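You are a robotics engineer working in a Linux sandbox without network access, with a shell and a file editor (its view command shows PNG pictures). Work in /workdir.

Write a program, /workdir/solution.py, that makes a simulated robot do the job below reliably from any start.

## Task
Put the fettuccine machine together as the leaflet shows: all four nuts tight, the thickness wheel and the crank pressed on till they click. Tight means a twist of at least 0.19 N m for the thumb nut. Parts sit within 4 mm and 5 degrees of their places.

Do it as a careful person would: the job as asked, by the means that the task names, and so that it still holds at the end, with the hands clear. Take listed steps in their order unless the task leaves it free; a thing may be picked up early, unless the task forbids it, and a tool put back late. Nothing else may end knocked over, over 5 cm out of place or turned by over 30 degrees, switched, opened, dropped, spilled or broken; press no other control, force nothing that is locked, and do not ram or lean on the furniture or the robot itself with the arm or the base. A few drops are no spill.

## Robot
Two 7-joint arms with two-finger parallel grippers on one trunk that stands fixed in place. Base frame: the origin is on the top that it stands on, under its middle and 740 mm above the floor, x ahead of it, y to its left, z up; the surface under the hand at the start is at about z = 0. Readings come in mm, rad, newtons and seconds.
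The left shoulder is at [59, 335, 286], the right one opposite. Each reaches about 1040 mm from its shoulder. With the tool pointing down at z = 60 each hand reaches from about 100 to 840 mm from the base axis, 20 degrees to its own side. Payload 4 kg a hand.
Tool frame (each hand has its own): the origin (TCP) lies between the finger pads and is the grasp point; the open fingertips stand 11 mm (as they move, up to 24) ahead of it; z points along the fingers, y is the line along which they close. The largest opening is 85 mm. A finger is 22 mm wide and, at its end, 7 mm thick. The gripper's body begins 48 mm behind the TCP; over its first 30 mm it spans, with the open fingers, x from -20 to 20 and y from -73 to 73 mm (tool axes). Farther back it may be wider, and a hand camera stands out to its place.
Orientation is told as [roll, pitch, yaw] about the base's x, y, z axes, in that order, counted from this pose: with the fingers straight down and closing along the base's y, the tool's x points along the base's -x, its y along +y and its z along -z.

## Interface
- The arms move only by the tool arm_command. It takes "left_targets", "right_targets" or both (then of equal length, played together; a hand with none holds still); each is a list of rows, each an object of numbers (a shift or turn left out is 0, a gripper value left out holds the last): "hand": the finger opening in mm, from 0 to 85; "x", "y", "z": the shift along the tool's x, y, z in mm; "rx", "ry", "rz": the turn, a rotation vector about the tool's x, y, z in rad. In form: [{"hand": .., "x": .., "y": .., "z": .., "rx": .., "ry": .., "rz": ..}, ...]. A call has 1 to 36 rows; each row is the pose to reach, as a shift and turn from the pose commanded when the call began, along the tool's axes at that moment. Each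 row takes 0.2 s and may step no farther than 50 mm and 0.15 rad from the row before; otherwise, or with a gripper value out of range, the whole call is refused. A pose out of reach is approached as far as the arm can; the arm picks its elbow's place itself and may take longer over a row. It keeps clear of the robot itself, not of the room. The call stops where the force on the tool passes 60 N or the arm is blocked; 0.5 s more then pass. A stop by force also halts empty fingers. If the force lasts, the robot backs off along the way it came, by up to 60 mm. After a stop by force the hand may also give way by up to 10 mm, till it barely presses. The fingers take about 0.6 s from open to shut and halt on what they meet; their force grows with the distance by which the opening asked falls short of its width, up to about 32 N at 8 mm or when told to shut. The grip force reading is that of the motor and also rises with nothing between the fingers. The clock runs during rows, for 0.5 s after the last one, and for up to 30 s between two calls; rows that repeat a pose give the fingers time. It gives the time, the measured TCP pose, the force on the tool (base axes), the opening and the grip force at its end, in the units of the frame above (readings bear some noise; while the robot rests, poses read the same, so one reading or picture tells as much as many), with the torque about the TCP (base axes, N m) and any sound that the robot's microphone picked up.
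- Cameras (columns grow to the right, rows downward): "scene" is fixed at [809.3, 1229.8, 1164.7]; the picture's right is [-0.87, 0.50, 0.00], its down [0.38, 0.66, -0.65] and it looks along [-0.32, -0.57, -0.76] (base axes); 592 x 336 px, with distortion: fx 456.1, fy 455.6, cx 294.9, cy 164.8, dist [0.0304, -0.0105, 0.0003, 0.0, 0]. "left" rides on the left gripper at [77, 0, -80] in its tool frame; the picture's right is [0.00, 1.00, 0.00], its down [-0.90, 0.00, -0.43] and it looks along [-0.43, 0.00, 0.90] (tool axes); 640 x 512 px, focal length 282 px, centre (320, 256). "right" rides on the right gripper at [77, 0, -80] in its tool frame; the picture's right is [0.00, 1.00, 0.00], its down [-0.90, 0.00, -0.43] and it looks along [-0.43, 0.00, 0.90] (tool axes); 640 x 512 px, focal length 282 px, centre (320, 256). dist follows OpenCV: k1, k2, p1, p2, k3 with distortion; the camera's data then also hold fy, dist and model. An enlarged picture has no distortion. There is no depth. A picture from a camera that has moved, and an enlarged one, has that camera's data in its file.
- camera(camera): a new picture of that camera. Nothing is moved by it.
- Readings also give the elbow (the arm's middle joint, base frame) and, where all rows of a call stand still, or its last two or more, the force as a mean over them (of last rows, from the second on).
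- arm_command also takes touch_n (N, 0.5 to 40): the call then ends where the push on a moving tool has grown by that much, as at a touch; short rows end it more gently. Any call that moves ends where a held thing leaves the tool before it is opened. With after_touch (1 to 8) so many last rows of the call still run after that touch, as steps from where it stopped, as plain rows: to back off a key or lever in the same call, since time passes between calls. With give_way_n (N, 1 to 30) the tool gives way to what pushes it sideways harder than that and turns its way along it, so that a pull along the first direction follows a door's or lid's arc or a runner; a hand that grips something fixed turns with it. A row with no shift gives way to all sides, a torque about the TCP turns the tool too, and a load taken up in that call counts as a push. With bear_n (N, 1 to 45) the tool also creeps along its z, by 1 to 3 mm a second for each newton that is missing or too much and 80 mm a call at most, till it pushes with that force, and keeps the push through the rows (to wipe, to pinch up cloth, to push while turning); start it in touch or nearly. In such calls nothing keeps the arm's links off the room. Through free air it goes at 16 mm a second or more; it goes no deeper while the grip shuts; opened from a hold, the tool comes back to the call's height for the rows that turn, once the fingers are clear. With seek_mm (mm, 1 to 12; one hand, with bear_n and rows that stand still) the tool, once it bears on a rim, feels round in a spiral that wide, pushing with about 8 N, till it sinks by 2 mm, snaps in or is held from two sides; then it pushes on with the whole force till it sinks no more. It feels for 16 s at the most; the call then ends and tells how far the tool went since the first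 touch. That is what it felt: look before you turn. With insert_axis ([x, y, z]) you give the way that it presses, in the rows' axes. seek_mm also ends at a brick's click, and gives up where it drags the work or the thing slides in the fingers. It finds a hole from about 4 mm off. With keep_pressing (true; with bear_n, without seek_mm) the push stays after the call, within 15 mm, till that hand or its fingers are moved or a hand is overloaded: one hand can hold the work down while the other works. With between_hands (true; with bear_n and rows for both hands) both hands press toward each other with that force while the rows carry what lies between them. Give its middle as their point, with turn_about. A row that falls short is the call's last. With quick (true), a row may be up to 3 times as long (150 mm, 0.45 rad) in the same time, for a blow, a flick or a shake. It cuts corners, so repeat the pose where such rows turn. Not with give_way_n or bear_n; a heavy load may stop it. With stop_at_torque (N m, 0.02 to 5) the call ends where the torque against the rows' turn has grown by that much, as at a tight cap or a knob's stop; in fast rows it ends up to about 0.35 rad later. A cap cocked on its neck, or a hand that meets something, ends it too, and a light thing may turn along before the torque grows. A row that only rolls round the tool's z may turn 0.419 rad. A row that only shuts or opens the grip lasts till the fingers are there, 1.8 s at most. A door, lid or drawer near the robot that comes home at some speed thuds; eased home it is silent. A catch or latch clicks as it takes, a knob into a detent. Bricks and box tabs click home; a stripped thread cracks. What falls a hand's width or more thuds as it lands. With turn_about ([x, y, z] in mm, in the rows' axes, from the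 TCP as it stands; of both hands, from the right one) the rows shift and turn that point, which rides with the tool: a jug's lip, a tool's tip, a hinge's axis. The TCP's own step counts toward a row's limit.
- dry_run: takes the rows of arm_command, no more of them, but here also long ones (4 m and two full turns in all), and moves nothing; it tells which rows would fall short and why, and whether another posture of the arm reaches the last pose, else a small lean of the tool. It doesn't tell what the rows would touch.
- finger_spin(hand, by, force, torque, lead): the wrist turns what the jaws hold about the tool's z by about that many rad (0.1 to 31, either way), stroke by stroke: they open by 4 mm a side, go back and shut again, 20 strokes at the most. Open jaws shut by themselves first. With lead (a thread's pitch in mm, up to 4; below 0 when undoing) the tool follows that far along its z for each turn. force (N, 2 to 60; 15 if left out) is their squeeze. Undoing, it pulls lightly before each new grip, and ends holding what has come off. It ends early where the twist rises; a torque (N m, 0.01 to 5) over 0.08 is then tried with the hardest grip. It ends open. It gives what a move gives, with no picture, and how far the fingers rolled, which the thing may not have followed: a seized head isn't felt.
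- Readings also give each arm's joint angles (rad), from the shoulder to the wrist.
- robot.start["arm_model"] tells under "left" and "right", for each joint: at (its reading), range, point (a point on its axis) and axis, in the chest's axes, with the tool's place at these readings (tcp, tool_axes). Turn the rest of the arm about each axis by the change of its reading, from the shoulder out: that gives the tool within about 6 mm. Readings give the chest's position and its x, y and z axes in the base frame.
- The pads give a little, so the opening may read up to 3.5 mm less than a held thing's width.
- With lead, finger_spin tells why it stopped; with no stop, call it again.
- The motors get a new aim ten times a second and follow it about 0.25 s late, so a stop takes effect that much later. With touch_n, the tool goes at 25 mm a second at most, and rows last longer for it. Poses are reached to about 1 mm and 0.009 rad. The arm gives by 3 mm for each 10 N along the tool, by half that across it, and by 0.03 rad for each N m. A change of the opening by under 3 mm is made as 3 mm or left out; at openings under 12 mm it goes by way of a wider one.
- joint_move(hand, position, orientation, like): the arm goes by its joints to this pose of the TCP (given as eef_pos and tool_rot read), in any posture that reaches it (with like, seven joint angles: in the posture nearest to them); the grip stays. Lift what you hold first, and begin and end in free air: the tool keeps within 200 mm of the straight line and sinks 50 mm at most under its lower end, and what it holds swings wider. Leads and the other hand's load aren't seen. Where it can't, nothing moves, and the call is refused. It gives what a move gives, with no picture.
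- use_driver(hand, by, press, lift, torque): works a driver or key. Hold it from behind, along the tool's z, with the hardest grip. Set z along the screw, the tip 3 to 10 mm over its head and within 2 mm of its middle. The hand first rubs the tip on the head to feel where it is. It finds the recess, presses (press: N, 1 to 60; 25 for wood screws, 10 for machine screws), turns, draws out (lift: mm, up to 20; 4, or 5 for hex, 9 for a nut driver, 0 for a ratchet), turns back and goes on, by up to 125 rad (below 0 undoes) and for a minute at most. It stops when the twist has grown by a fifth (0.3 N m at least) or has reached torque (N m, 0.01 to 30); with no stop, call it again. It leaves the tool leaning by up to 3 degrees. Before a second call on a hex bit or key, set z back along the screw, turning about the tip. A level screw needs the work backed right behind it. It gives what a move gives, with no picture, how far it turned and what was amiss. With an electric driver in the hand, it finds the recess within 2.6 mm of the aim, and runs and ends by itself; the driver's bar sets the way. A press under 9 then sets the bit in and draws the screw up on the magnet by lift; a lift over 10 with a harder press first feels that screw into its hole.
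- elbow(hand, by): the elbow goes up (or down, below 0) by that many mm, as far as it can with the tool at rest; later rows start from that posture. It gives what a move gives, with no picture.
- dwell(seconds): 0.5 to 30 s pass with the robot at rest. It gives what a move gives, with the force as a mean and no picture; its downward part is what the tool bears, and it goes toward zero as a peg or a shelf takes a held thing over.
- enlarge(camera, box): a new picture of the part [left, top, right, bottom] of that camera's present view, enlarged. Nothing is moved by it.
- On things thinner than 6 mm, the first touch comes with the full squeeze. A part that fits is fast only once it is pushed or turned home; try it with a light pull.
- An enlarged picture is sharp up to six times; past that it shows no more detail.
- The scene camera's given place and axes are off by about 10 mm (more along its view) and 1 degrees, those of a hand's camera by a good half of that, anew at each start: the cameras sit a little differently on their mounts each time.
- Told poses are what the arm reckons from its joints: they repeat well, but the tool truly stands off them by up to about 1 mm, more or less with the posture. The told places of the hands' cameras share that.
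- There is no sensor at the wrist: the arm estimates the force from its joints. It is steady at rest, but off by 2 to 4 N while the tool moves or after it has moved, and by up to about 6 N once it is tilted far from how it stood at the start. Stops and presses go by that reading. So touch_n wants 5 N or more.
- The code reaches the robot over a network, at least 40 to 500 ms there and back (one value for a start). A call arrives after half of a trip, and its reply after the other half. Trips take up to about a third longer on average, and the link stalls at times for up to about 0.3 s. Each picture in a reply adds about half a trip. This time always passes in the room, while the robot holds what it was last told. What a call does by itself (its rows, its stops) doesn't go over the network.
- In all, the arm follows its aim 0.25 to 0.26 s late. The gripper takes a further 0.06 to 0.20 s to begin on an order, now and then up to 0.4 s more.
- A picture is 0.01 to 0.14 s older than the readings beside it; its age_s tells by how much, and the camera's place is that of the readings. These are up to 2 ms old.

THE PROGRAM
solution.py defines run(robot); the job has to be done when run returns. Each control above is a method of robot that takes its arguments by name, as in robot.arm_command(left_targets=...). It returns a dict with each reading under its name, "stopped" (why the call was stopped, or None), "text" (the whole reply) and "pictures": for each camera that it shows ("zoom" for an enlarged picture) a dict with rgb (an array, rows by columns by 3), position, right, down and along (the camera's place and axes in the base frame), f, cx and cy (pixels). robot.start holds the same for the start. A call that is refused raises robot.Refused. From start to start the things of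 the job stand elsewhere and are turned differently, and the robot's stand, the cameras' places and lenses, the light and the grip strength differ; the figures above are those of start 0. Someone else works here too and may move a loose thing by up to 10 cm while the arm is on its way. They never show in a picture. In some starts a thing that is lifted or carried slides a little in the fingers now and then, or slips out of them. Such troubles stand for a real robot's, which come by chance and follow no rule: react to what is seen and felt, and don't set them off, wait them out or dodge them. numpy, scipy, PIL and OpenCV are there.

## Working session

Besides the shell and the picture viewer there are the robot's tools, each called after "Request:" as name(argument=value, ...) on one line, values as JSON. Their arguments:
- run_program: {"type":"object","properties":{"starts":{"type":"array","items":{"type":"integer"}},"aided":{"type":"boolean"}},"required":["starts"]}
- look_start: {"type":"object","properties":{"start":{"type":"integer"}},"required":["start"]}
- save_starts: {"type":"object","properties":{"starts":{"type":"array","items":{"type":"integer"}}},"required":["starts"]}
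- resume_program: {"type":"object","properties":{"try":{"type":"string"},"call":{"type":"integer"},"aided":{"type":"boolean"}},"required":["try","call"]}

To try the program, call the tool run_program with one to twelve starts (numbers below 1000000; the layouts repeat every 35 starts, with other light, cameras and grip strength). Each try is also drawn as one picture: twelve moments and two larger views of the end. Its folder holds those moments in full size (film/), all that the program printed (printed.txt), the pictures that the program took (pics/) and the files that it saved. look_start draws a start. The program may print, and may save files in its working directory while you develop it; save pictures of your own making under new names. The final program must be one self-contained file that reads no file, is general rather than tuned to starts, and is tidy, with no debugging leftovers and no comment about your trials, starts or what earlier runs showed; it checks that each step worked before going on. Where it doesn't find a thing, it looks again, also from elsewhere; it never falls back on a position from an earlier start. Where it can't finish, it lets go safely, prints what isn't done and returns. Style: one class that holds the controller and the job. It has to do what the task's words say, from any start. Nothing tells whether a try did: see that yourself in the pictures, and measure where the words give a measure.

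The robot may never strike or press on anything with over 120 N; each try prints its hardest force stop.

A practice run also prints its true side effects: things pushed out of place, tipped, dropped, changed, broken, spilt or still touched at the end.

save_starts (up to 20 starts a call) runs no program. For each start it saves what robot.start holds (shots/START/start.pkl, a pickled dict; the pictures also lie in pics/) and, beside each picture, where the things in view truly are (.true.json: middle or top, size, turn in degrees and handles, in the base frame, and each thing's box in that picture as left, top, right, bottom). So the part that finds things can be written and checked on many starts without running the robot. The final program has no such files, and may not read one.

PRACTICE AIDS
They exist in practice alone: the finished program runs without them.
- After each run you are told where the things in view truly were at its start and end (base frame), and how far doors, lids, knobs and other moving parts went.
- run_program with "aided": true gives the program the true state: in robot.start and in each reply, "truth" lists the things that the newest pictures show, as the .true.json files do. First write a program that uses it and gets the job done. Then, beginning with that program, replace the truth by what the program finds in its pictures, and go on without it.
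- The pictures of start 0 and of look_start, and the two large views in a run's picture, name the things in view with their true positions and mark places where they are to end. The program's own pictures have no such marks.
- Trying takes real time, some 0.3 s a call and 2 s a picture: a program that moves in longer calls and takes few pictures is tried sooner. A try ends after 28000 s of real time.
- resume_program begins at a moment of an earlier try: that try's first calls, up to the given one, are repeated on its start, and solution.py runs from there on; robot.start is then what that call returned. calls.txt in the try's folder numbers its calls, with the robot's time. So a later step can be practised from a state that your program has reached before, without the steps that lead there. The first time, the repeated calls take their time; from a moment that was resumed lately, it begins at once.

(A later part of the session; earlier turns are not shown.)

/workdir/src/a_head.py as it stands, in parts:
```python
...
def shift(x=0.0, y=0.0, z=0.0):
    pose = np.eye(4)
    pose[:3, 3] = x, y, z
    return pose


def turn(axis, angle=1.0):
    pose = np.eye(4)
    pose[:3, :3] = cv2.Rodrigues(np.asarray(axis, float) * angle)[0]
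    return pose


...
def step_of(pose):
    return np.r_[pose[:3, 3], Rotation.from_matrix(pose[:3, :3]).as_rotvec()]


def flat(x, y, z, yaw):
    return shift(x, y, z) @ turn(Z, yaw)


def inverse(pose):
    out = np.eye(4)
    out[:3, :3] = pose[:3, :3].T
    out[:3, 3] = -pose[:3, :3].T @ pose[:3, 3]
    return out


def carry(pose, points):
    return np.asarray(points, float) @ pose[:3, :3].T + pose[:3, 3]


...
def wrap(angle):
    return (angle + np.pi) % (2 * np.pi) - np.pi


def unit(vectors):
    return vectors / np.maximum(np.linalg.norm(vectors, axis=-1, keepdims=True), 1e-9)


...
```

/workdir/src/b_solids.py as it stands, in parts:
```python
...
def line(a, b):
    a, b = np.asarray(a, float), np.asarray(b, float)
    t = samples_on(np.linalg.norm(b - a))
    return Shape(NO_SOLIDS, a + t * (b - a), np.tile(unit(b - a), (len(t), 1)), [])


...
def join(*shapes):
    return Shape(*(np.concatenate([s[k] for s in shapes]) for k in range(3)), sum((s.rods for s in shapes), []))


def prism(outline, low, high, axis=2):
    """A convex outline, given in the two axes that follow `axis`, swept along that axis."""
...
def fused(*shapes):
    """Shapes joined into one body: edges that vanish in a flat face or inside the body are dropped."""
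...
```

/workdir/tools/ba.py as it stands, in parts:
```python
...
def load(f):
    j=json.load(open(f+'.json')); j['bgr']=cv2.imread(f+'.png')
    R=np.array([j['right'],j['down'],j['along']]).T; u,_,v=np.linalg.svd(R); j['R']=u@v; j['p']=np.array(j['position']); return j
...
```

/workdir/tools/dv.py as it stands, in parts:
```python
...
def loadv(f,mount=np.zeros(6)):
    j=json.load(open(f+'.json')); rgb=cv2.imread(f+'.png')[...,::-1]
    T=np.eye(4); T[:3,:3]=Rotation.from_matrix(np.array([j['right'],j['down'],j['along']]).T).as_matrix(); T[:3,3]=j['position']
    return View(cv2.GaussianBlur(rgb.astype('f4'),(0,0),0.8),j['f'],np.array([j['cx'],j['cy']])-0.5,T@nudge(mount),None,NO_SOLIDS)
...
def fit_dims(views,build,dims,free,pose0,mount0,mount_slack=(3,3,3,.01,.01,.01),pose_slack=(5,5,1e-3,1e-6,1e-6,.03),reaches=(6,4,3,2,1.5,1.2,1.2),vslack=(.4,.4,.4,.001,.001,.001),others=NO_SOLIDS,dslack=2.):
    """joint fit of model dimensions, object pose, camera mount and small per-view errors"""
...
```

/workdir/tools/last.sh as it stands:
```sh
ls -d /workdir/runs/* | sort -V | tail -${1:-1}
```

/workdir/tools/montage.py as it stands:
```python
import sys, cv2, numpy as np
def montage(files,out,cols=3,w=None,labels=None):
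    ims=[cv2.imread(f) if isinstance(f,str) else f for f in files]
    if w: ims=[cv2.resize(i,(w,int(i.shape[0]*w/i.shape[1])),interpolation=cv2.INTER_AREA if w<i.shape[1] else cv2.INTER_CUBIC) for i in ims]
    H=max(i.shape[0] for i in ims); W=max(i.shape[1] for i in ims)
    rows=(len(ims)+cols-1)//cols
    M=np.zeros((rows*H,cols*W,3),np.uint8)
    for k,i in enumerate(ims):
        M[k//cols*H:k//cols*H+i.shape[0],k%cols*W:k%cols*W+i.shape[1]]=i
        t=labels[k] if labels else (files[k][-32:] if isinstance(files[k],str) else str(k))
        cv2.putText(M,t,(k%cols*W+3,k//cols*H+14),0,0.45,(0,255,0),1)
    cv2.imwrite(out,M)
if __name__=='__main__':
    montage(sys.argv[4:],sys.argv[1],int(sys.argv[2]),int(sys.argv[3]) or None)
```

```bash
cd /workdir
cat > src/c_models.py <<'E'

# ---------------------------------------------------------------- the machine and its parts

# The frame's axes: origin on the table midway between the cheeks, x toward the crank, y toward the chute.
PLATE_TOP, CHEEK_TOP, STUD_TOP, PIN_TOP, SLOT_FLOOR = 12.0, 125.0, 150.0, 136.0, 96.7
CHEEK_X, STUD_Y, PIN_X, COMB_Y, GUIDE_Y = 87.0, 80.0, -122.0, -62.0, 63.0
ROLLER_Y = (41.0, 15.0, -15.0, -41.0)


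def frame_shape():
    parts = [prism([(-95, 0), (95, 0), (95, 10.5), (93.5, PLATE_TOP), (-93.5, PLATE_TOP), (-95, 10.5)], -139, 97.5, 0),
             box((-138, -96), (-29.5, 29.5), (PLATE_TOP, CHEEK_TOP)), rod((PIN_X, 0), 3, CHEEK_TOP, PIN_TOP)]
    slots = [(COMB_Y, 2.45)] + [(y, 5.45) for y in reversed(ROLLER_Y)]
    ends = [(-92, 0)] + [(y + side * half, 1.9) for y, half in slots for side in (-1, 1)] + [(92, 0)]
    for side in (-1, 1):
        parts.append(box((side * 78, side * 96), (-92, 92), (PLATE_TOP, SLOT_FLOOR)))
        for (a, bevel_a), (b, bevel_b) in zip(ends[::2], ends[1::2]):
            tooth = [(a, SLOT_FLOOR), (b, SLOT_FLOOR), (b, CHEEK_TOP - 2.1), (b - bevel_b, CHEEK_TOP),
                     (a + bevel_a, CHEEK_TOP), (a, CHEEK_TOP - 2.1)]
            parts.append(prism(tooth, side * 78, side * 96, 0))
        for end in (-1, 1):
            parts.append(rod((side * CHEEK_X, end * STUD_Y), 2.9, CHEEK_TOP, STUD_TOP - 1))
            jaw = [(GUIDE_Y + end * y, z) for y, z in ((2.5, 91.5), (7.8, 91.5), (7.8, 124), (3.8, 124), (2.5, 122.3))]
            parts.append(prism(jaw, side * 67, side * 78, 0))
        parts += [box((side * 67, side * 78), (GUIDE_Y - 2.5, GUIDE_Y + 2.5), (91.5, 96)),
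                  line((side * 66.7, -71.7, PLATE_TOP), (side * 66.7, 71.7, PLATE_TOP)),
                  line((-66.7, side * 71.7, PLATE_TOP), (66.7, side * 71.7, PLATE_TOP))][:1]
    return fused(*parts)

E
cat > tools/t_focal.py <<'E'
from dv import *
import time
t=time.time(); sh=frame_shape(); print(time.time()-t,len(sh.points),len(sh.solids))
V=[loadv('/workdir/runs/007_start0/'+k) for k in 'f0 f2 f4 g0 g1 g3'.split()]+[loadv('/workdir/runs/010_start0/h%02d'%k) for k in (0,1,2,4,6,7,9,10,12,14)]
pose=flat(323.07,358.2,0,159.43*DEG); m=np.array([-2.2,2.1,11,-.283*DEG,.079*DEG,.332*DEG])
for k in (0.99,1,1.01,1.02):
    print('f scale',k)
    W=[v._replace(f=v.f*k,centre=v.centre) for v in V]
    fit_dims(W,lambda d:sh,{'a':0},['a'],pose,m,reaches=(4,2,1.5,1.2),mount_slack=(9,9,9,.01,.01,.01))
E
cd tools; time python3 t_focal.py | grep -v "^a="
```

```text
1.0446627140045166 3506 27
f scale 0.99
median miss 0.43 n 27368
pose [323.222 358.237   0.   ] [ -0.      0.    159.435] mount [-2.246  2.411 13.315 -0.32   0.074  0.327] sd [0.207 0.143 0.116 0.023 0.054 0.069]
view errs rms [0.213 0.271 0.243 0.054 0.036 0.028]
f scale 1
median miss 0.37 n 27341
pose [323.14  358.226  -0.   ] [ -0.      0.    159.383] mount [-2.155  2.725 10.754 -0.291  0.046  0.363] sd [0.206 0.14  0.115 0.023 0.054 0.068]
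view errs rms [0.204 0.279 0.202 0.059 0.037 0.035]
f scale 1.01
median miss 0.41 n 27313
pose [323.132 358.218  -0.   ] [ -0.     0.   159.37] mount [-2.114  3.261  8.182 -0.199  0.034  0.375] sd [0.212 0.142 0.117 0.023 0.055 0.069]
view errs rms [0.195 0.261 0.32  0.053 0.035 0.032]
f scale 1.02
median miss 0.53 n 27279
pose [323.137 358.2    -0.   ] [ -0.      0.    159.378] mount [-2.004  3.554  5.728 -0.152  0.017  0.36 ] sd [0.229 0.149 0.12  0.025 0.058 0.073]
view errs rms [0.173 0.239 0.397 0.035 0.028 0.025]
real	0m37.262s
user	0m35.779s
sys	0m0.705s
```

```bash
cd /workdir
grep -m1 "as much as was asked" runs/011_start0/printed.txt | cut -c150-; python3 - <<'E'
import pickle,numpy as np,sys
sys.path.insert(0,'/workdir/tools')
from dv import *
R0=np.diag([-1.,1,-1,1])
for h in('left','right'):
    S=[]
    for s in range(35):
        st=pickle.load(open(f'/workdir/shots/{s}/start.pkl','rb')); p=st['pictures'][h]
        T=np.eye(4); T[:3,:3]=Rotation.from_matrix(np.array([p['right'],p['down'],p['along']]).T).as_matrix(); T[:3,3]=p['position']
        A=shift(*st[h+'_eef_pos']); A[:3,:3]=Rotation.from_euler('xyz',st[h+'_tool_rot']).as_matrix(); A=A@R0
        M=inverse(A)@T; S.append(np.r_[M[:3,3],M[:3,2],M[:3,0]])
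    print(h,np.mean(S,0).round(4).tolist(),np.std(S,0).round(4).tolist())
E
cat > src/e_arm.py <<'E'

# ---------------------------------------------------------------- the arm

DOWN = np.diag([-1.0, 1.0, -1.0, 1.0])      # the tool pointing down, closing along y
LENS_TILT = np.arcsin(0.43)
LENS = shift(77, 0, -80) @ turn(Y, -LENS_TILT) @ turn(Z, 90 * DEG)


def tip_depth(opening):
    """How far the fingertips stand ahead of the TCP."""
    return 11 + 57.15 * (np.sqrt(1 - ((opening / 2 - 5) / 57.15) ** 2) - 0.761)


def finger_solids(opening):
    half, parts = opening / 2, [box((-39, 39), (-45, 45), (-150, -52))]
    for side in (-1, 1):
        parts += [box((-12.5, 12.5), (side * (half - 1), side * (half + 9)), (-20, tip_depth(opening) + 1.5)),
                  box((-15, 15), (side * (half + 2), side * (half + 19)), (-22, tip_depth(opening) - 18)),
                  box((-21, 21), (side * 3, side * (half + 36)), (-60, tip_depth(opening) - 37))]
    return join(*parts)


def arm_chain(model, joints):
    """The tool's pose and the points on the joints' axes, in the chest's axes."""
    pose, points = np.eye(4), []
    for angle, at, point, axis in zip(joints, model["at"], model["point"], model["axis"]):
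        points.append(carry(pose, point))
        joint = turn(unit(np.array(axis)), angle - at)
        joint[:3, 3] = point - joint[:3, :3] @ point
        pose = pose @ joint
    tool = shift(*model["tcp"])
    tool[:3, :3] = np.transpose(model["tool_axes"])
    return pose @ tool, np.array(points)


def arm_posture(model, pose):
    """Joint angles with the elbow up that reach the pose (chest's axes), and how far they stay from their limits."""
    wrist = carry(pose, [0, 0, -309]) - model["point"][1]
    bearing = np.arctan2(wrist[1], wrist[0])
    guess = np.array([bearing * model["axis"][0][2], 0.3, 0, 1.7, 0, 1.1, 0])
    twist = step_of(inverse(arm_chain(model, guess)[0]) @ pose)
    guess[6] = wrap(twist[5] * np.sign(np.dot(model["axis"][6], model["tool_axes"][2])))

    def miss(joints):
        return np.r_[step_of(inverse(pose) @ arm_chain(model, joints)[0]) * [1, 1, 1, 300, 300, 300], 3 * joints[2]]

    solution = least_squares(miss, guess, method="lm", xtol=1e-4, ftol=1e-4, max_nfev=250)
    joints = wrap(solution.x)
    low, high = np.transpose(model["range"])
    spare = min((joints - low).min(), (high - joints).min())
    return joints, spare if np.linalg.norm(solution.fun[:6]) < 1 else -1.0

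E
cat > tmp/body.py <<'E'
import json,time
def run(robot):
    M=robot.start['arm_model']; chest=shift(*robot.start['chest position'])
    def pose(r,h='left'):
        A=shift(*r[h+'_eef_pos']); A[:3,:3]=Rotation.from_euler('xyz',r[h+'_tool_rot']).as_matrix(); return A@DOWN
    def jm(h,T):
        t=time.time(); q,sp=arm_posture(M[h],inverse(chest)@T); t=time.time()-t
        try: r=robot.joint_move(hand=h,position=T[:3,3].tolist(),orientation=Rotation.from_matrix((T@DOWN)[:3,:3]).as_euler('xyz').tolist(),like=q.tolist())
        except robot.Refused as e: print('refused',e,q,sp); return
        print('jm %.2fs'%t,r['time'],q.round(2),round(sp,2),r[h+'_joint angles'],(step_of(pose(r,h)@inverse(T))[3:]/DEG).round(2),(pose(r,h)-T)[:3,3].round(1),r['stopped']); return r
    def snap(name,zoom=1,lift=18,h='left'):
        robot.dwell(seconds=0.5)
        w=320/zoom; hh=256/zoom; cy=max(256-281.6*np.tan(lift*DEG),hh)
        p=robot.enlarge(camera=h,box=[320-w,cy-hh,320+w,cy+hh])['pictures']['zoom']
        cv2.imwrite(name+'.png',p['rgb'][...,::-1]); json.dump({k:(v.tolist() if hasattr(v,'tolist') else v) for k,v in p.items() if k!='rgb'},open(name+'.json','w'))
    def look(name,pt,yaw,tilt,dist,zoom,lift=18):
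        T=flat(*pt,yaw*DEG)@turn(Y,-tilt*DEG)@shift(0,0,dist)@turn(Y,LENS_TILT-lift*DEG)@DOWN@shift(-77,0,80)
        if jm('left',T): snap(name,zoom,lift)
    r=jm('right',flat(330,-320,380,-90*DEG)@DOWN); print(r['text'])
    r=jm('left',flat(380,300,250,-90*DEG)@DOWN)
    for d in [(0,0),(0.3,0),(0.3,0),(0.3,0),(-0.3,0),(-0.3,0),(0,.5),(0,.5),(0,-1),(10,0),(-10,0),(0,10),(0,-10),(0,0)]:
        r=robot.arm_command(left_targets=[dict(x=d[0],y=d[1])]); r2=robot.dwell(seconds=0.5); print(d,r['left_eef_pos'],r['left_tool_rot'],r2['left_eef_pos'],r2['left_tool_rot'])
    k=0
    for pt,yaw,tilt,dist,zoom in [((400,30,24),-90,0,280,1.7),((400,30,24),-150,15,280,1.7),((400,30,24),-230,25,300,1.7),((270,30,40),-90,0,280,1.7),((260,30,40),-90,40,280,2),((260,30,40),-130,40,280,2),((260,30,40),-180,40,280,2),((260,30,40),-270,10,280,2),((240,30,40),-60,40,280,2),((240,30,40),-210,15,260,2)]:
        look('r%02d'%k,pt,yaw,tilt,dist,zoom); k+=1
    k=0
    for pt,yaw,tilt,dist,zoom in [((440,690,14),-90,0,220,2),((440,690,14),-180,30,220,2),((440,690,14),-270,30,220,2),((293,703,14),-90,10,260,1.7),((293,703,14),-200,30,260,1.7),((350,570,14),-180,20,280,1.5),((350,570,14),-250,20,280,1.5)]:
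        look('l%02d'%k,pt,yaw,tilt,dist,zoom); k+=1
    for k,yaw in enumerate((-30,-120)):
        r=jm('left',flat(520,560,300,yaw*DEG)@DOWN@turn(X,0))
        robot.arm_command(left_targets=[dict(hand=(85,10)[k])])
        c=robot.start['pictures']['scene']; q=np.array([c['right'],c['down'],c['along']])@(np.array([520,560,390])-c['position']); u=c['cx']+c['f']*q[0]/q[2]; v=c['cy']+c['f']*q[1]/q[2]
        p=robot.enlarge(camera='scene',box=[u-110,v-62,u+110,v+62])['pictures']['zoom']
        cv2.imwrite('s%d.png'%k,p['rgb'][...,::-1])
    jm('right',flat(420,-130,330,-90*DEG)@DOWN@turn(Y,0))
E
cat src/[a-e]_*.py tmp/body.py > solution.py
```

```text
ed in row 14 (left hand): the force on the tool changed by as much as was asked; the commanded pose now lies on the row's line, as far along as the tool got []
left [76.9862, -0.0376, -80.0838, -0.4303, -0.0004, 0.9027, -0.0001, 1.0, 0.0004] [0.2435, 0.3721, 0.1413, 0.0009, 0.0009, 0.0005, 0.0009, 0.0, 0.0009]
right [77.0692, 0.0483, -80.0052, -0.4303, -0.0005, 0.9027, -0.0001, 1.0, 0.0005] [0.5297, 0.6368, 0.1571, 0.001, 0.0011, 0.0005, 0.0009, 0.0, 0.0011]
```

Request:
run_program(starts=[0], aided=true)

```text
start 0: the program ran to its end; ended at 146 s after 86 calls; force stops 0; side effects: none; picture: runs/012_start0/film.png
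truly, at the start (base frame, mm): pasta machine frame middle [342.0, 351.0, 75.0], turned 159.0 degrees; long grooved roller middle [377.0, 39.0, 24.0], turned 174.0 degrees; short grooved roller middle [471.0, 24.0, 24.0], turned 173.0 degrees; smooth roller middle [424.0, 26.0, 24.0], turned 173.0 degrees; smooth roller middle [330.0, 29.0, 24.0], turned 173.0 degrees; scraper comb middle [290.0, 31.0, 32.0], turned 88.0 degrees; feed chute middle [229.0, 33.0, 51.0], turned 88.0 degrees; flour dish middle [293.0, 703.0, 13.0], turned 99.0 degrees; bearing bar middle [307.0, 545.0, 11.0], turned 90.0 degrees; bearing bar middle [307.0, 600.0, 11.0], turned 90.0 degrees; thumb nut middle [430.0, 545.0, 13.0], turned 90.0 degrees; thumb nut middle [430.0, 600.0, 13.0], turned 90.0 degrees; thumb nut middle [482.0, 545.0, 13.0], turned 90.0 degrees; thumb nut middle [482.0, 600.0, 13.0], turned 90.0 degrees; thickness wheel middle [457.0, 767.0, 14.0], turned 90.0 degrees; hand crank middle [448.0, 690.0, 14.0], turned 180.0 degrees
truly, at the end (base frame, mm): pasta machine frame middle [342.0, 351.0, 75.0], turned 159.0 degrees; long grooved roller middle [377.0, 39.0, 24.0], turned 174.0 degrees; short grooved roller middle [471.0, 24.0, 24.0], turned 173.0 degrees; smooth roller middle [424.0, 26.0, 24.0], turned 173.0 degrees; smooth roller middle [330.0, 29.0, 24.0], turned 173.0 degrees; scraper comb middle [290.0, 31.0, 32.0], turned 88.0 degrees; feed chute middle [229.0, 33.0, 51.0], turned 88.0 degrees; flour dish middle [293.0, 703.0, 13.0], turned 99.0 degrees; bearing bar middle [307.0, 545.0, 11.0], turned 90.0 degrees; bearing bar middle [307.0, 600.0, 11.0], turned 90.0 degrees; thumb nut middle [430.0, 545.0, 13.0], turned 90.0 degrees; thumb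 nut middle [430.0, 600.0, 13.0], turned 90.0 degrees; thumb nut middle [482.0, 545.0, 13.0], turned 90.0 degrees; thumb nut middle [482.0, 600.0, 13.0], turned 90.0 degrees; thickness wheel middle [457.0, 767.0, 14.0], turned 90.0 degrees; hand crank middle [448.0, 690.0, 14.0], turned 180.0 degrees
] [-0.1 -0.1 -0.4] None
jm 0.03s 63.8 [ 0.29 -0.04  0.    2.38 -0.8   0.8  -1.3 ] 0.15 [0.407, -0.047, 0.105, 2.379, -0.787, 0.796, -1.314] [0.22 0.1  0.27] [ 0.2 -0.  -0.1] None
jm 0.02s 67.0 [ 0.32  0.31  0.    1.94 -0.57  1.19 -0.89] 0.59 [0.295, 0.309, -0.03, 1.943, -0.562, 1.178, -0.901] [-0.03 -0.1   0.06] [ 0.2 -0.3 -0.7] None
jm 0.03s 70.5 [ 0.6   0.63  0.    1.39 -0.31  1.61 -0.53] 0.44 [0.586, 0.632, -0.021, 1.389, -0.298, 1.602, -0.543] [ 0.1  -0.05 -0.08] [-0.4 -0.2 -0.1] None
jm 0.01s 75.8 [0.95 0.17 0.   1.91 0.03 1.1  0.61] 0.62 [0.876, 0.169, -0.089, 1.908, 0.047, 1.1, 0.585] [-0.01 -0.11  0.01] [-0.6 -0.  -0. ] None
refused it found no way there; nothing moved [ 0.98212451 -0.32692489  0.          2.56702335 -0.10621342  0.33647228
 -2.98635929] -0.03629335185224214
jm 0.02s 81.0 [ 1.    0.24  0.    1.88 -0.07  1.13 -0.44] 0.65 [1.005, 0.243, 0.007, 1.881, -0.066, 1.134, -0.445] [ 0.09 -0.08 -0.01] [ 0.  -0.1  0.2] None
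jm 0.02s 87.0 [-0.59  0.53  0.    1.72  0.15  0.82 -1.08] 0.81 [-0.593, 0.529, 0.0, 1.721, 0.147, 0.824, -1.072] [-0.08 -0.11 -0.03] [-0.4  0.6  0. ] None
jm 0.04s 93.9 [-0.62  0.89  0.    1.03  0.22  1.55  0.58] 0.49 [-0.62, 0.883, -0.002, 1.037, 0.229, 1.546, 0.574] [ 0.26 -0.01  0.1 ] [-0.5  0.1 -0.4] None
jm 0.03s 99.3 [-0.55  0.52  0.    1.77  0.52  0.71  1.75] 0.76 [-0.574, 0.517, -0.03, 1.768, 0.543, 0.716, 1.737] [ 0.04 -0.21 -0.13] [0.2 0.1 0.6] None
jm 0.02s 108.1 [-0.99  0.39  0.    1.77 -0.03  1.03 -0.57] 0.77 [-0.986, 0.384, 0.003, 1.77, -0.03, 1.021, -0.565] [ 0.13 -0.11 -0.01] [-0.3 -0.2 -0. ] None
jm 0.02s 114.4 [-0.72  0.56  0.    1.56  0.36  1.25  0.91] 0.8 [-0.726, 0.557, -0.014, 1.557, 0.37, 1.248, 0.901] [ 0.16 -0.01  0.13] [-0.  -0.   0.2] None
jm 0.03s 117.6 [-0.59  0.39  0.    1.7   0.13  1.23  0.54] 0.81 [-0.583, 0.391, 0.009, 1.702, 0.126, 1.232, 0.538] [ 0.11 -0.04  0.07] [0.2 0.2 0.1] None
jm 0.02s 122.6 [-0.51  0.24  0.    1.93  0.27  0.95  1.58] 0.6 [-0.522, 0.237, -0.017, 1.93, 0.274, 0.956, 1.569] [0.18 0.06 0.01] [-0.2 -0.3  0.2] None
jm 0.02s 135.4 [-0.47  0.5   0.    1.21  0.    1.43 -2.15] 0.61 [-0.454, 0.504, 0.017, 1.211, -0.005, 1.428, -2.15] [0.16 0.04 0.09] [ 0.3 -0.3 -0.2] None
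jm 0.02s 141.7 [-0.47  0.5   0.    1.21  0.    1.43 -0.58] 0.61 [-0.475, 0.506, -0.017, 1.208, 0.01, 1.429, -0.586] [ 0.09  0.15 -0.09] [-0.2  0.1 -0.1] None
jm 0.02s 145.5 [ 0.5   0.25  0.    1.5  -0.    1.4   1.07] 0.65 [0.483, 0.248, -0.024, 1.496, 0.003, 1.4, 1.059] [ 0.    0.23 -0.13] [0.  0.3 0.3] None
```

```bash
cd /workdir; r=$(tools/last.sh); head -42 $r/printed.txt | cut -c1-200 | grep -vE "^(left|right|chest)_? ?"; ls $r
```

```text
jm 0.02s 3.0 [ 0.03 -0.1   0.    1.72 -0.    1.52  1.54] 0.52 [0.037, -0.103, 0.007, 1.723, -0.002, 1.524, 1.538] [ 0.17 -0.   -0.3 ] [ 0.  -0.1 -0.2] None
time: 3.0
jm 0.03s 6.5 [ 0.09  0.1   0.    1.95  0.    1.09 -1.66] 0.58 [0.124, 0.098, 0.038, 1.953, -0.005, 1.087, -1.655] [-0.11 -0.23 -0.01] [-0.3 -0.5  0. ] None
(0, 0) [379.8, 299.7, 250.0] [0.004, -0.002, -1.569] [379.8, 299.7, 250.0] [0.004, -0.002, -1.569]
(0.3, 0) [379.8, 299.7, 250.0] [0.004, -0.002, -1.569] [379.8, 299.7, 250.0] [0.004, -0.002, -1.569]
(0.3, 0) [380.3, 300.9, 250.0] [0.004, -0.002, -1.569] [380.3, 300.8, 249.9] [0.004, -0.002, -1.569]
(0.3, 0) [380.3, 300.8, 250.0] [0.004, -0.002, -1.569] [380.3, 300.8, 250.0] [0.004, -0.002, -1.569]
(-0.3, 0) [380.3, 300.8, 250.0] [0.004, -0.002, -1.569] [380.3, 300.8, 250.0] [0.004, -0.002, -1.569]
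(-0.3, 0) [379.7, 300.0, 249.6] [0.004, -0.002, -1.569] [379.7, 300.1, 249.7] [0.004, -0.002, -1.569]
(0, 0.5) [379.7, 300.1, 249.6] [0.004, -0.002, -1.569] [379.7, 300.1, 249.6] [0.004, -0.002, -1.569]
(0, 0.5) [381.1, 300.4, 249.7] [0.004, -0.002, -1.569] [381.0, 300.4, 249.7] [0.004, -0.002, -1.569]
(0, -1) [380.3, 300.8, 249.9] [0.004, -0.002, -1.569] [379.7, 300.1, 249.5] [0.004, -0.002, -1.569]
(10, 0) [379.4, 310.4, 249.5] [0.004, -0.002, -1.569] [379.4, 310.2, 249.6] [0.004, -0.002, -1.569]
(-10, 0) [380.0, 300.1, 249.4] [0.004, 0.0, -1.569] [380.0, 300.4, 249.4] [0.004, -0.002, -1.569]
(0, 10) [390.2, 300.2, 249.4] [0.002, -0.002, -1.569] [389.9, 300.1, 249.4] [0.004, -0.002, -1.569]
(0, -10) [379.4, 300.1, 249.9] [0.004, -0.002, -1.569] [379.5, 300.1, 250.2] [0.004, -0.002, -1.569]
(0, 0) [379.5, 300.1, 250.2] [0.004, -0.002, -1.569] [379.5, 300.1, 250.2] [0.004, -0.002, -1.569]
jm 0.02s 36.0 [ 0.87  0.6   0.    1.34  0.09  1.31 -2.47] 0.59 [0.869, 0.595, -0.005, 1.344, 0.089, 1.302, -2.471] [-0.08  0.   -0.01] [-0.1 -0.1 -0.3] None
jm 0.02s 41.9 [ 0.67  0.44  0.    1.58 -0.13  1.18 -1.14] 0.86 [0.658, 0.436, -0.014, 1.578, -0.124, 1.176, -1.147] [ 0.07 -0.12  0.17] [ 0.1  0.2 -0. ] None
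jm 0.02s 47.5 [0.75 0.69 0.   1.11 0.04 1.64 0.12] 0.4 [0.744, 0.693, -0.017, 1.108, 0.045, 1.644, 0.11] [0. 0. 0.] [-0.   0.1 -0.6] None
jm 0.02s 57.6 [ 1.09  0.42  0.    1.58  0.06  1.25 -2.68] 0.37 [1.101, 0.422, 0.019, 1.583, 0.051, 1.253, -2.67] [-0.08  0.28 -0.09] [-0.1 -0.1 -0.4] None
jm 0.03s 63.8 [ 0.29 -0.04  0.    2.38 -0.8   0.8  -1.3 ] 0.15 [0.407, -0.047, 0.105, 2.379, -0.787, 0.796, -1.314] [0.22 0.1  0.27] [ 0.2 -0.  -0.1] None
jm 0.02s 67.0 [ 0.32  0.31  0.    1.94 -0.57  1.19 -0.89] 0.59 [0.295, 0.309, -0.03, 1.943, -0.562, 1.178, -0.901] [-0.03 -0.1   0.06] [ 0.2 -0.3 -0.7] None
jm 0.03s 70.5 [ 0.6   0.63  0.    1.39 -0.31  1.61 -0.53] 0.44 [0.586, 0.632, -0.021, 1.389, -0.298, 1.602, -0.543] [ 0.1  -0.05 -0.08] [-0.4 -0.2 -0.1] None
calls.txt
film
film.png
l00.json
l00.png
l01.json
l01.png
l02.json
l02.png
l03.json
l03.png
l04.json
l04.png
l05.json
l05.png
l06.json
l06.png
pics
printed.txt
r00.json
r00.png
r01.json
r01.png
r02.json
r02.png
r03.json
r03.png
r04.json
r04.png
r05.json
r05.png
r06.json
r06.png
r07.json
r07.png
r09.json
r09.png
s0.png
s1.png
solution.py
```

```bash
cd /workdir; ls; ls src tools tmp runs
```

```text
pics
runs
shots
solution.py
src
start0
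tmp
tools
runs:
003_start6
004_start0
005_start0
006_start0
007_start0
008_start0
009_start13
009_start21
009_start32
010_start0
011_start0
012_start0

src:
a_head.py
b_solids.py
c_models.py
d_vision.py
e_arm.py

tmp:
body.py
frame.pkl
m0.npy
m1.png
m2.png

tools:
ba.py
devlib.py
dv.py
fit_frame.py
last.sh
montage.py
t_focal.py
```

```bash
cd /workdir; cat src/a_head.py src/b_solids.py src/c_models.py
```

```text
"""Puts the fettuccine machine together in the order of its leaflet.

Every part is known as a solid model. The hand camera finds a part by fitting the model's edges to a
picture: on the table before it is gripped, in the fingers before it is set in, and in the machine
afterwards. Lengths are in mm, angles in rad, and a pose is a 4 x 4 matrix.
"""
from collections import namedtuple

import cv2
import numpy as np
from scipy.optimize import least_squares
from scipy.spatial.transform import Rotation

DEG = np.pi / 180
X, Y, Z = np.eye(3)


# ---------------------------------------------------------------- poses

def shift(x=0.0, y=0.0, z=0.0):
    pose = np.eye(4)
    pose[:3, 3] = x, y, z
    return pose


def turn(axis, angle=1.0):
    pose = np.eye(4)
    pose[:3, :3] = cv2.Rodrigues(np.asarray(axis, float) * angle)[0]
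    return pose


def nudge(step):
    """The pose of a shift (first three numbers) and a rotation vector (last three)."""
    return shift(*step[:3]) @ turn(step[3:6])


def step_of(pose):
    return np.r_[pose[:3, 3], Rotation.from_matrix(pose[:3, :3]).as_rotvec()]


def flat(x, y, z, yaw):
    return shift(x, y, z) @ turn(Z, yaw)


def inverse(pose):
    out = np.eye(4)
    out[:3, :3] = pose[:3, :3].T
    out[:3, 3] = -pose[:3, :3].T @ pose[:3, 3]
    return out


def carry(pose, points):
    return np.asarray(points, float) @ pose[:3, :3].T + pose[:3, 3]


def yaw_of(pose):
    return np.arctan2(pose[1, 0], pose[0, 0])


def wrap(angle):
    return (angle + np.pi) % (2 * np.pi) - np.pi


def unit(vectors):
    return vectors / np.maximum(np.linalg.norm(vectors, axis=-1, keepdims=True), 1e-9)


def apart(a, b):
    """Distance and angle between two poses."""
    step = step_of(inverse(a) @ b)
    return np.linalg.norm(step[:3]), np.linalg.norm(step[3:])


# ---------------------------------------------------------------- solid models

# solids: convex bodies, each as FACES planes (n, d) with n.p + d <= 0 inside; points and tangents:
# samples of the sharp edges; rods: (end, end, radius) of the round bodies, whose outline depends on the view.
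Shape = namedtuple("Shape", "solids points tangents rods")
FACES = 12
NO_SOLIDS, NO_POINTS = np.zeros((0, FACES, 4)), np.zeros((0, 3))


def samples_on(length, gap=2.5):
    count = max(2, int(round(length / gap)))
    return (np.arange(count)[:, None] + 0.5) / count


def line(a, b):
    a, b = np.asarray(a, float), np.asarray(b, float)
    t = samples_on(np.linalg.norm(b - a))
    return Shape(NO_SOLIDS, a + t * (b - a), np.tile(unit(b - a), (len(t), 1)), [])


def ring(centre, radius, axis=2):
    u, v = np.roll(np.eye(3), -axis, 0)[1:]
    a = 2 * np.pi * samples_on(2 * np.pi * radius, 1.5)
    return Shape(NO_SOLIDS, centre + radius * (np.cos(a) * u + np.sin(a) * v), np.cos(a) * v - np.sin(a) * u, [])


def join(*shapes):
    return Shape(*(np.concatenate([s[k] for s in shapes]) for k in range(3)), sum((s.rods for s in shapes), []))


def prism(outline, low, high, axis=2):
    """A convex outline, given in the two axes that follow `axis`, swept along that axis."""
    w, u, v = np.roll(np.eye(3), -axis, 0)
    low, high = sorted((low, high))
    corners = np.array([a * u + b * v for a, b in outline])
    planes, edges = [np.r_[w, -high], np.r_[-w, low]], []
    for a, b in zip(corners, np.roll(corners, -1, 0)):
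        normal = unit(np.cross(b - a, w))
        normal *= np.sign(normal @ (a - corners.mean(0)))
        planes.append(np.r_[normal, -normal @ a])
        edges += [line(a + low * w, b + low * w), line(a + high * w, b + high * w), line(a + low * w, a + high * w)]
    return join(*edges)._replace(solids=np.array([planes + planes[:1] * (FACES - len(planes))]))


def box(xs, ys, zs):
    return prism([(xs[0], ys[0]), (xs[1], ys[0]), (xs[1], ys[1]), (xs[0], ys[1])], *zs)


def blank(shape):
    """The same body without edges: it only hides things."""
    return Shape(shape.solids, NO_POINTS, NO_POINTS, [])


def rod(at, radius, low, high, axis=2, rims=True):
    w, u, v = np.roll(np.eye(3), -axis, 0)
    angles = np.arange(FACES - 2) * 2 * np.pi / (FACES - 2)
    body = blank(prism(at + radius * np.c_[np.cos(angles), np.sin(angles)], low, high, axis))
    ends = [at[0] * u + at[1] * v + h * w for h in (low, high)]
    return join(body._replace(rods=[(*ends, radius)]), *(ring(end, radius, axis) for end in ends if rims))


def moved(shape, pose):
    normals = shape.solids[..., :3] @ pose[:3, :3].T
    solids = np.concatenate([normals, (shape.solids[..., 3] - normals @ pose[:3, 3])[..., None]], -1)
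    return Shape(solids, carry(pose, shape.points), shape.tangents @ pose[:3, :3].T,
                 [(carry(pose, a), carry(pose, b), r) for a, b, r in shape.rods])


def inside(solids, points, margin=0.0):
    hit = np.zeros(len(points), bool)
    for planes in solids:
        hit |= (points @ planes[:, :3].T + planes[:, 3]).max(1) < margin
    return hit


def fused(*shapes):
    """Shapes joined into one body: edges that vanish in a flat face or inside the body are dropped."""
    shape = join(*shapes)
    u = unit(np.cross(shape.tangents, [0.31, 0.53, 0.79]))
    v = np.cross(shape.tangents, u)
    angles = np.arange(24) * np.pi / 12
    filled = sum(inside(shape.solids, shape.points + 0.2 * (np.cos(a) * u + np.sin(a) * v), 1e-6) for a in angles)
    keep = (abs(filled - 12) > 1) & (filled < 22)
    return shape._replace(points=shape.points[keep], tangents=shape.tangents[keep])


def hidden(solids, eye, points):
    """Which points cannot be seen from the eye."""
    rays = points - eye
    rays *= 1 - 0.8 / np.linalg.norm(rays, axis=1, keepdims=True)
    out = np.zeros(len(points), bool)
    for planes in solids:
        rate = rays @ planes[:, :3].T
        with np.errstate(divide="ignore", invalid="ignore"):
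            t = -(planes[:, :3] @ eye + planes[:, 3] + 0.1) / rate
        enter = np.where(rate < 0, t, 0).max(1)
        leave = np.where(rate >= 0, t, 1).min(1)
        out |= np.maximum(enter, 0) < np.minimum(leave, 1)
    return out


def outline(shape, eye):
    """Points and tangents of all edges, with the outlines of the round bodies as seen from the eye."""
    parts = [shape]
    for a, b, radius in shape.rods:
        axis = unit(b - a)
        toward = eye - a - axis * (axis @ (eye - a))
        lean = min(radius / np.linalg.norm(toward), 1.0)
        for side in (-1, 1):
            out = radius * (lean * unit(toward) + side * np.sqrt(1 - lean ** 2) * np.cross(axis, unit(toward)))
            parts.append(line(a + out, b + out))
    return join(*parts)[1:3]


# ---------------------------------------------------------------- the machine and its parts

# The frame's axes: origin on the table midway between the cheeks, x toward the crank, y toward the chute.
PLATE_TOP, CHEEK_TOP, STUD_TOP, PIN_TOP, SLOT_FLOOR = 12.0, 125.0, 150.0, 136.0, 96.7
CHEEK_X, STUD_Y, PIN_X, COMB_Y, GUIDE_Y = 87.0, 80.0, -122.0, -62.0, 63.0
ROLLER_Y = (41.0, 15.0, -15.0, -41.0)


def frame_shape():
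    parts = [prism([(-95, 0), (95, 0), (95, 10.5), (93.5, PLATE_TOP), (-93.5, PLATE_TOP), (-95, 10.5)], -139, 97.5, 0),
             box((-138, -96), (-29.5, 29.5), (PLATE_TOP, CHEEK_TOP)), rod((PIN_X, 0), 3, CHEEK_TOP, PIN_TOP)]
    slots = [(COMB_Y, 2.45)] + [(y, 5.45) for y in reversed(ROLLER_Y)]
    ends = [(-92, 0)] + [(y + side * half, 1.9) for y, half in slots for side in (-1, 1)] + [(92, 0)]
    for side in (-1, 1):
        parts.append(box((side * 78, side * 96), (-92, 92), (PLATE_TOP, SLOT_FLOOR)))
        for (a, bevel_a), (b, bevel_b) in zip(ends[::2], ends[1::2]):
            tooth = [(a, SLOT_FLOOR), (b, SLOT_FLOOR), (b, CHEEK_TOP - 2.1), (b - bevel_b, CHEEK_TOP),
                     (a + bevel_a, CHEEK_TOP), (a, CHEEK_TOP - 2.1)]
            parts.append(prism(tooth, side * 78, side * 96, 0))
        for end in (-1, 1):
            parts.append(rod((side * CHEEK_X, end * STUD_Y), 2.9, CHEEK_TOP, STUD_TOP - 1))
            jaw = [(GUIDE_Y + end * y, z) for y, z in ((2.5, 91.5), (7.8, 91.5), (7.8, 124), (3.8, 124), (2.5, 122.3))]
            parts.append(prism(jaw, side * 67, side * 78, 0))
        parts += [box((side * 67, side * 78), (GUIDE_Y - 2.5, GUIDE_Y + 2.5), (91.5, 96)),
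                  line((side * 66.7, -71.7, PLATE_TOP), (side * 66.7, 71.7, PLATE_TOP)),
                  line((-66.7, side * 71.7, PLATE_TOP), (66.7, side * 71.7, PLATE_TOP))][:1]
    return fused(*parts)
```

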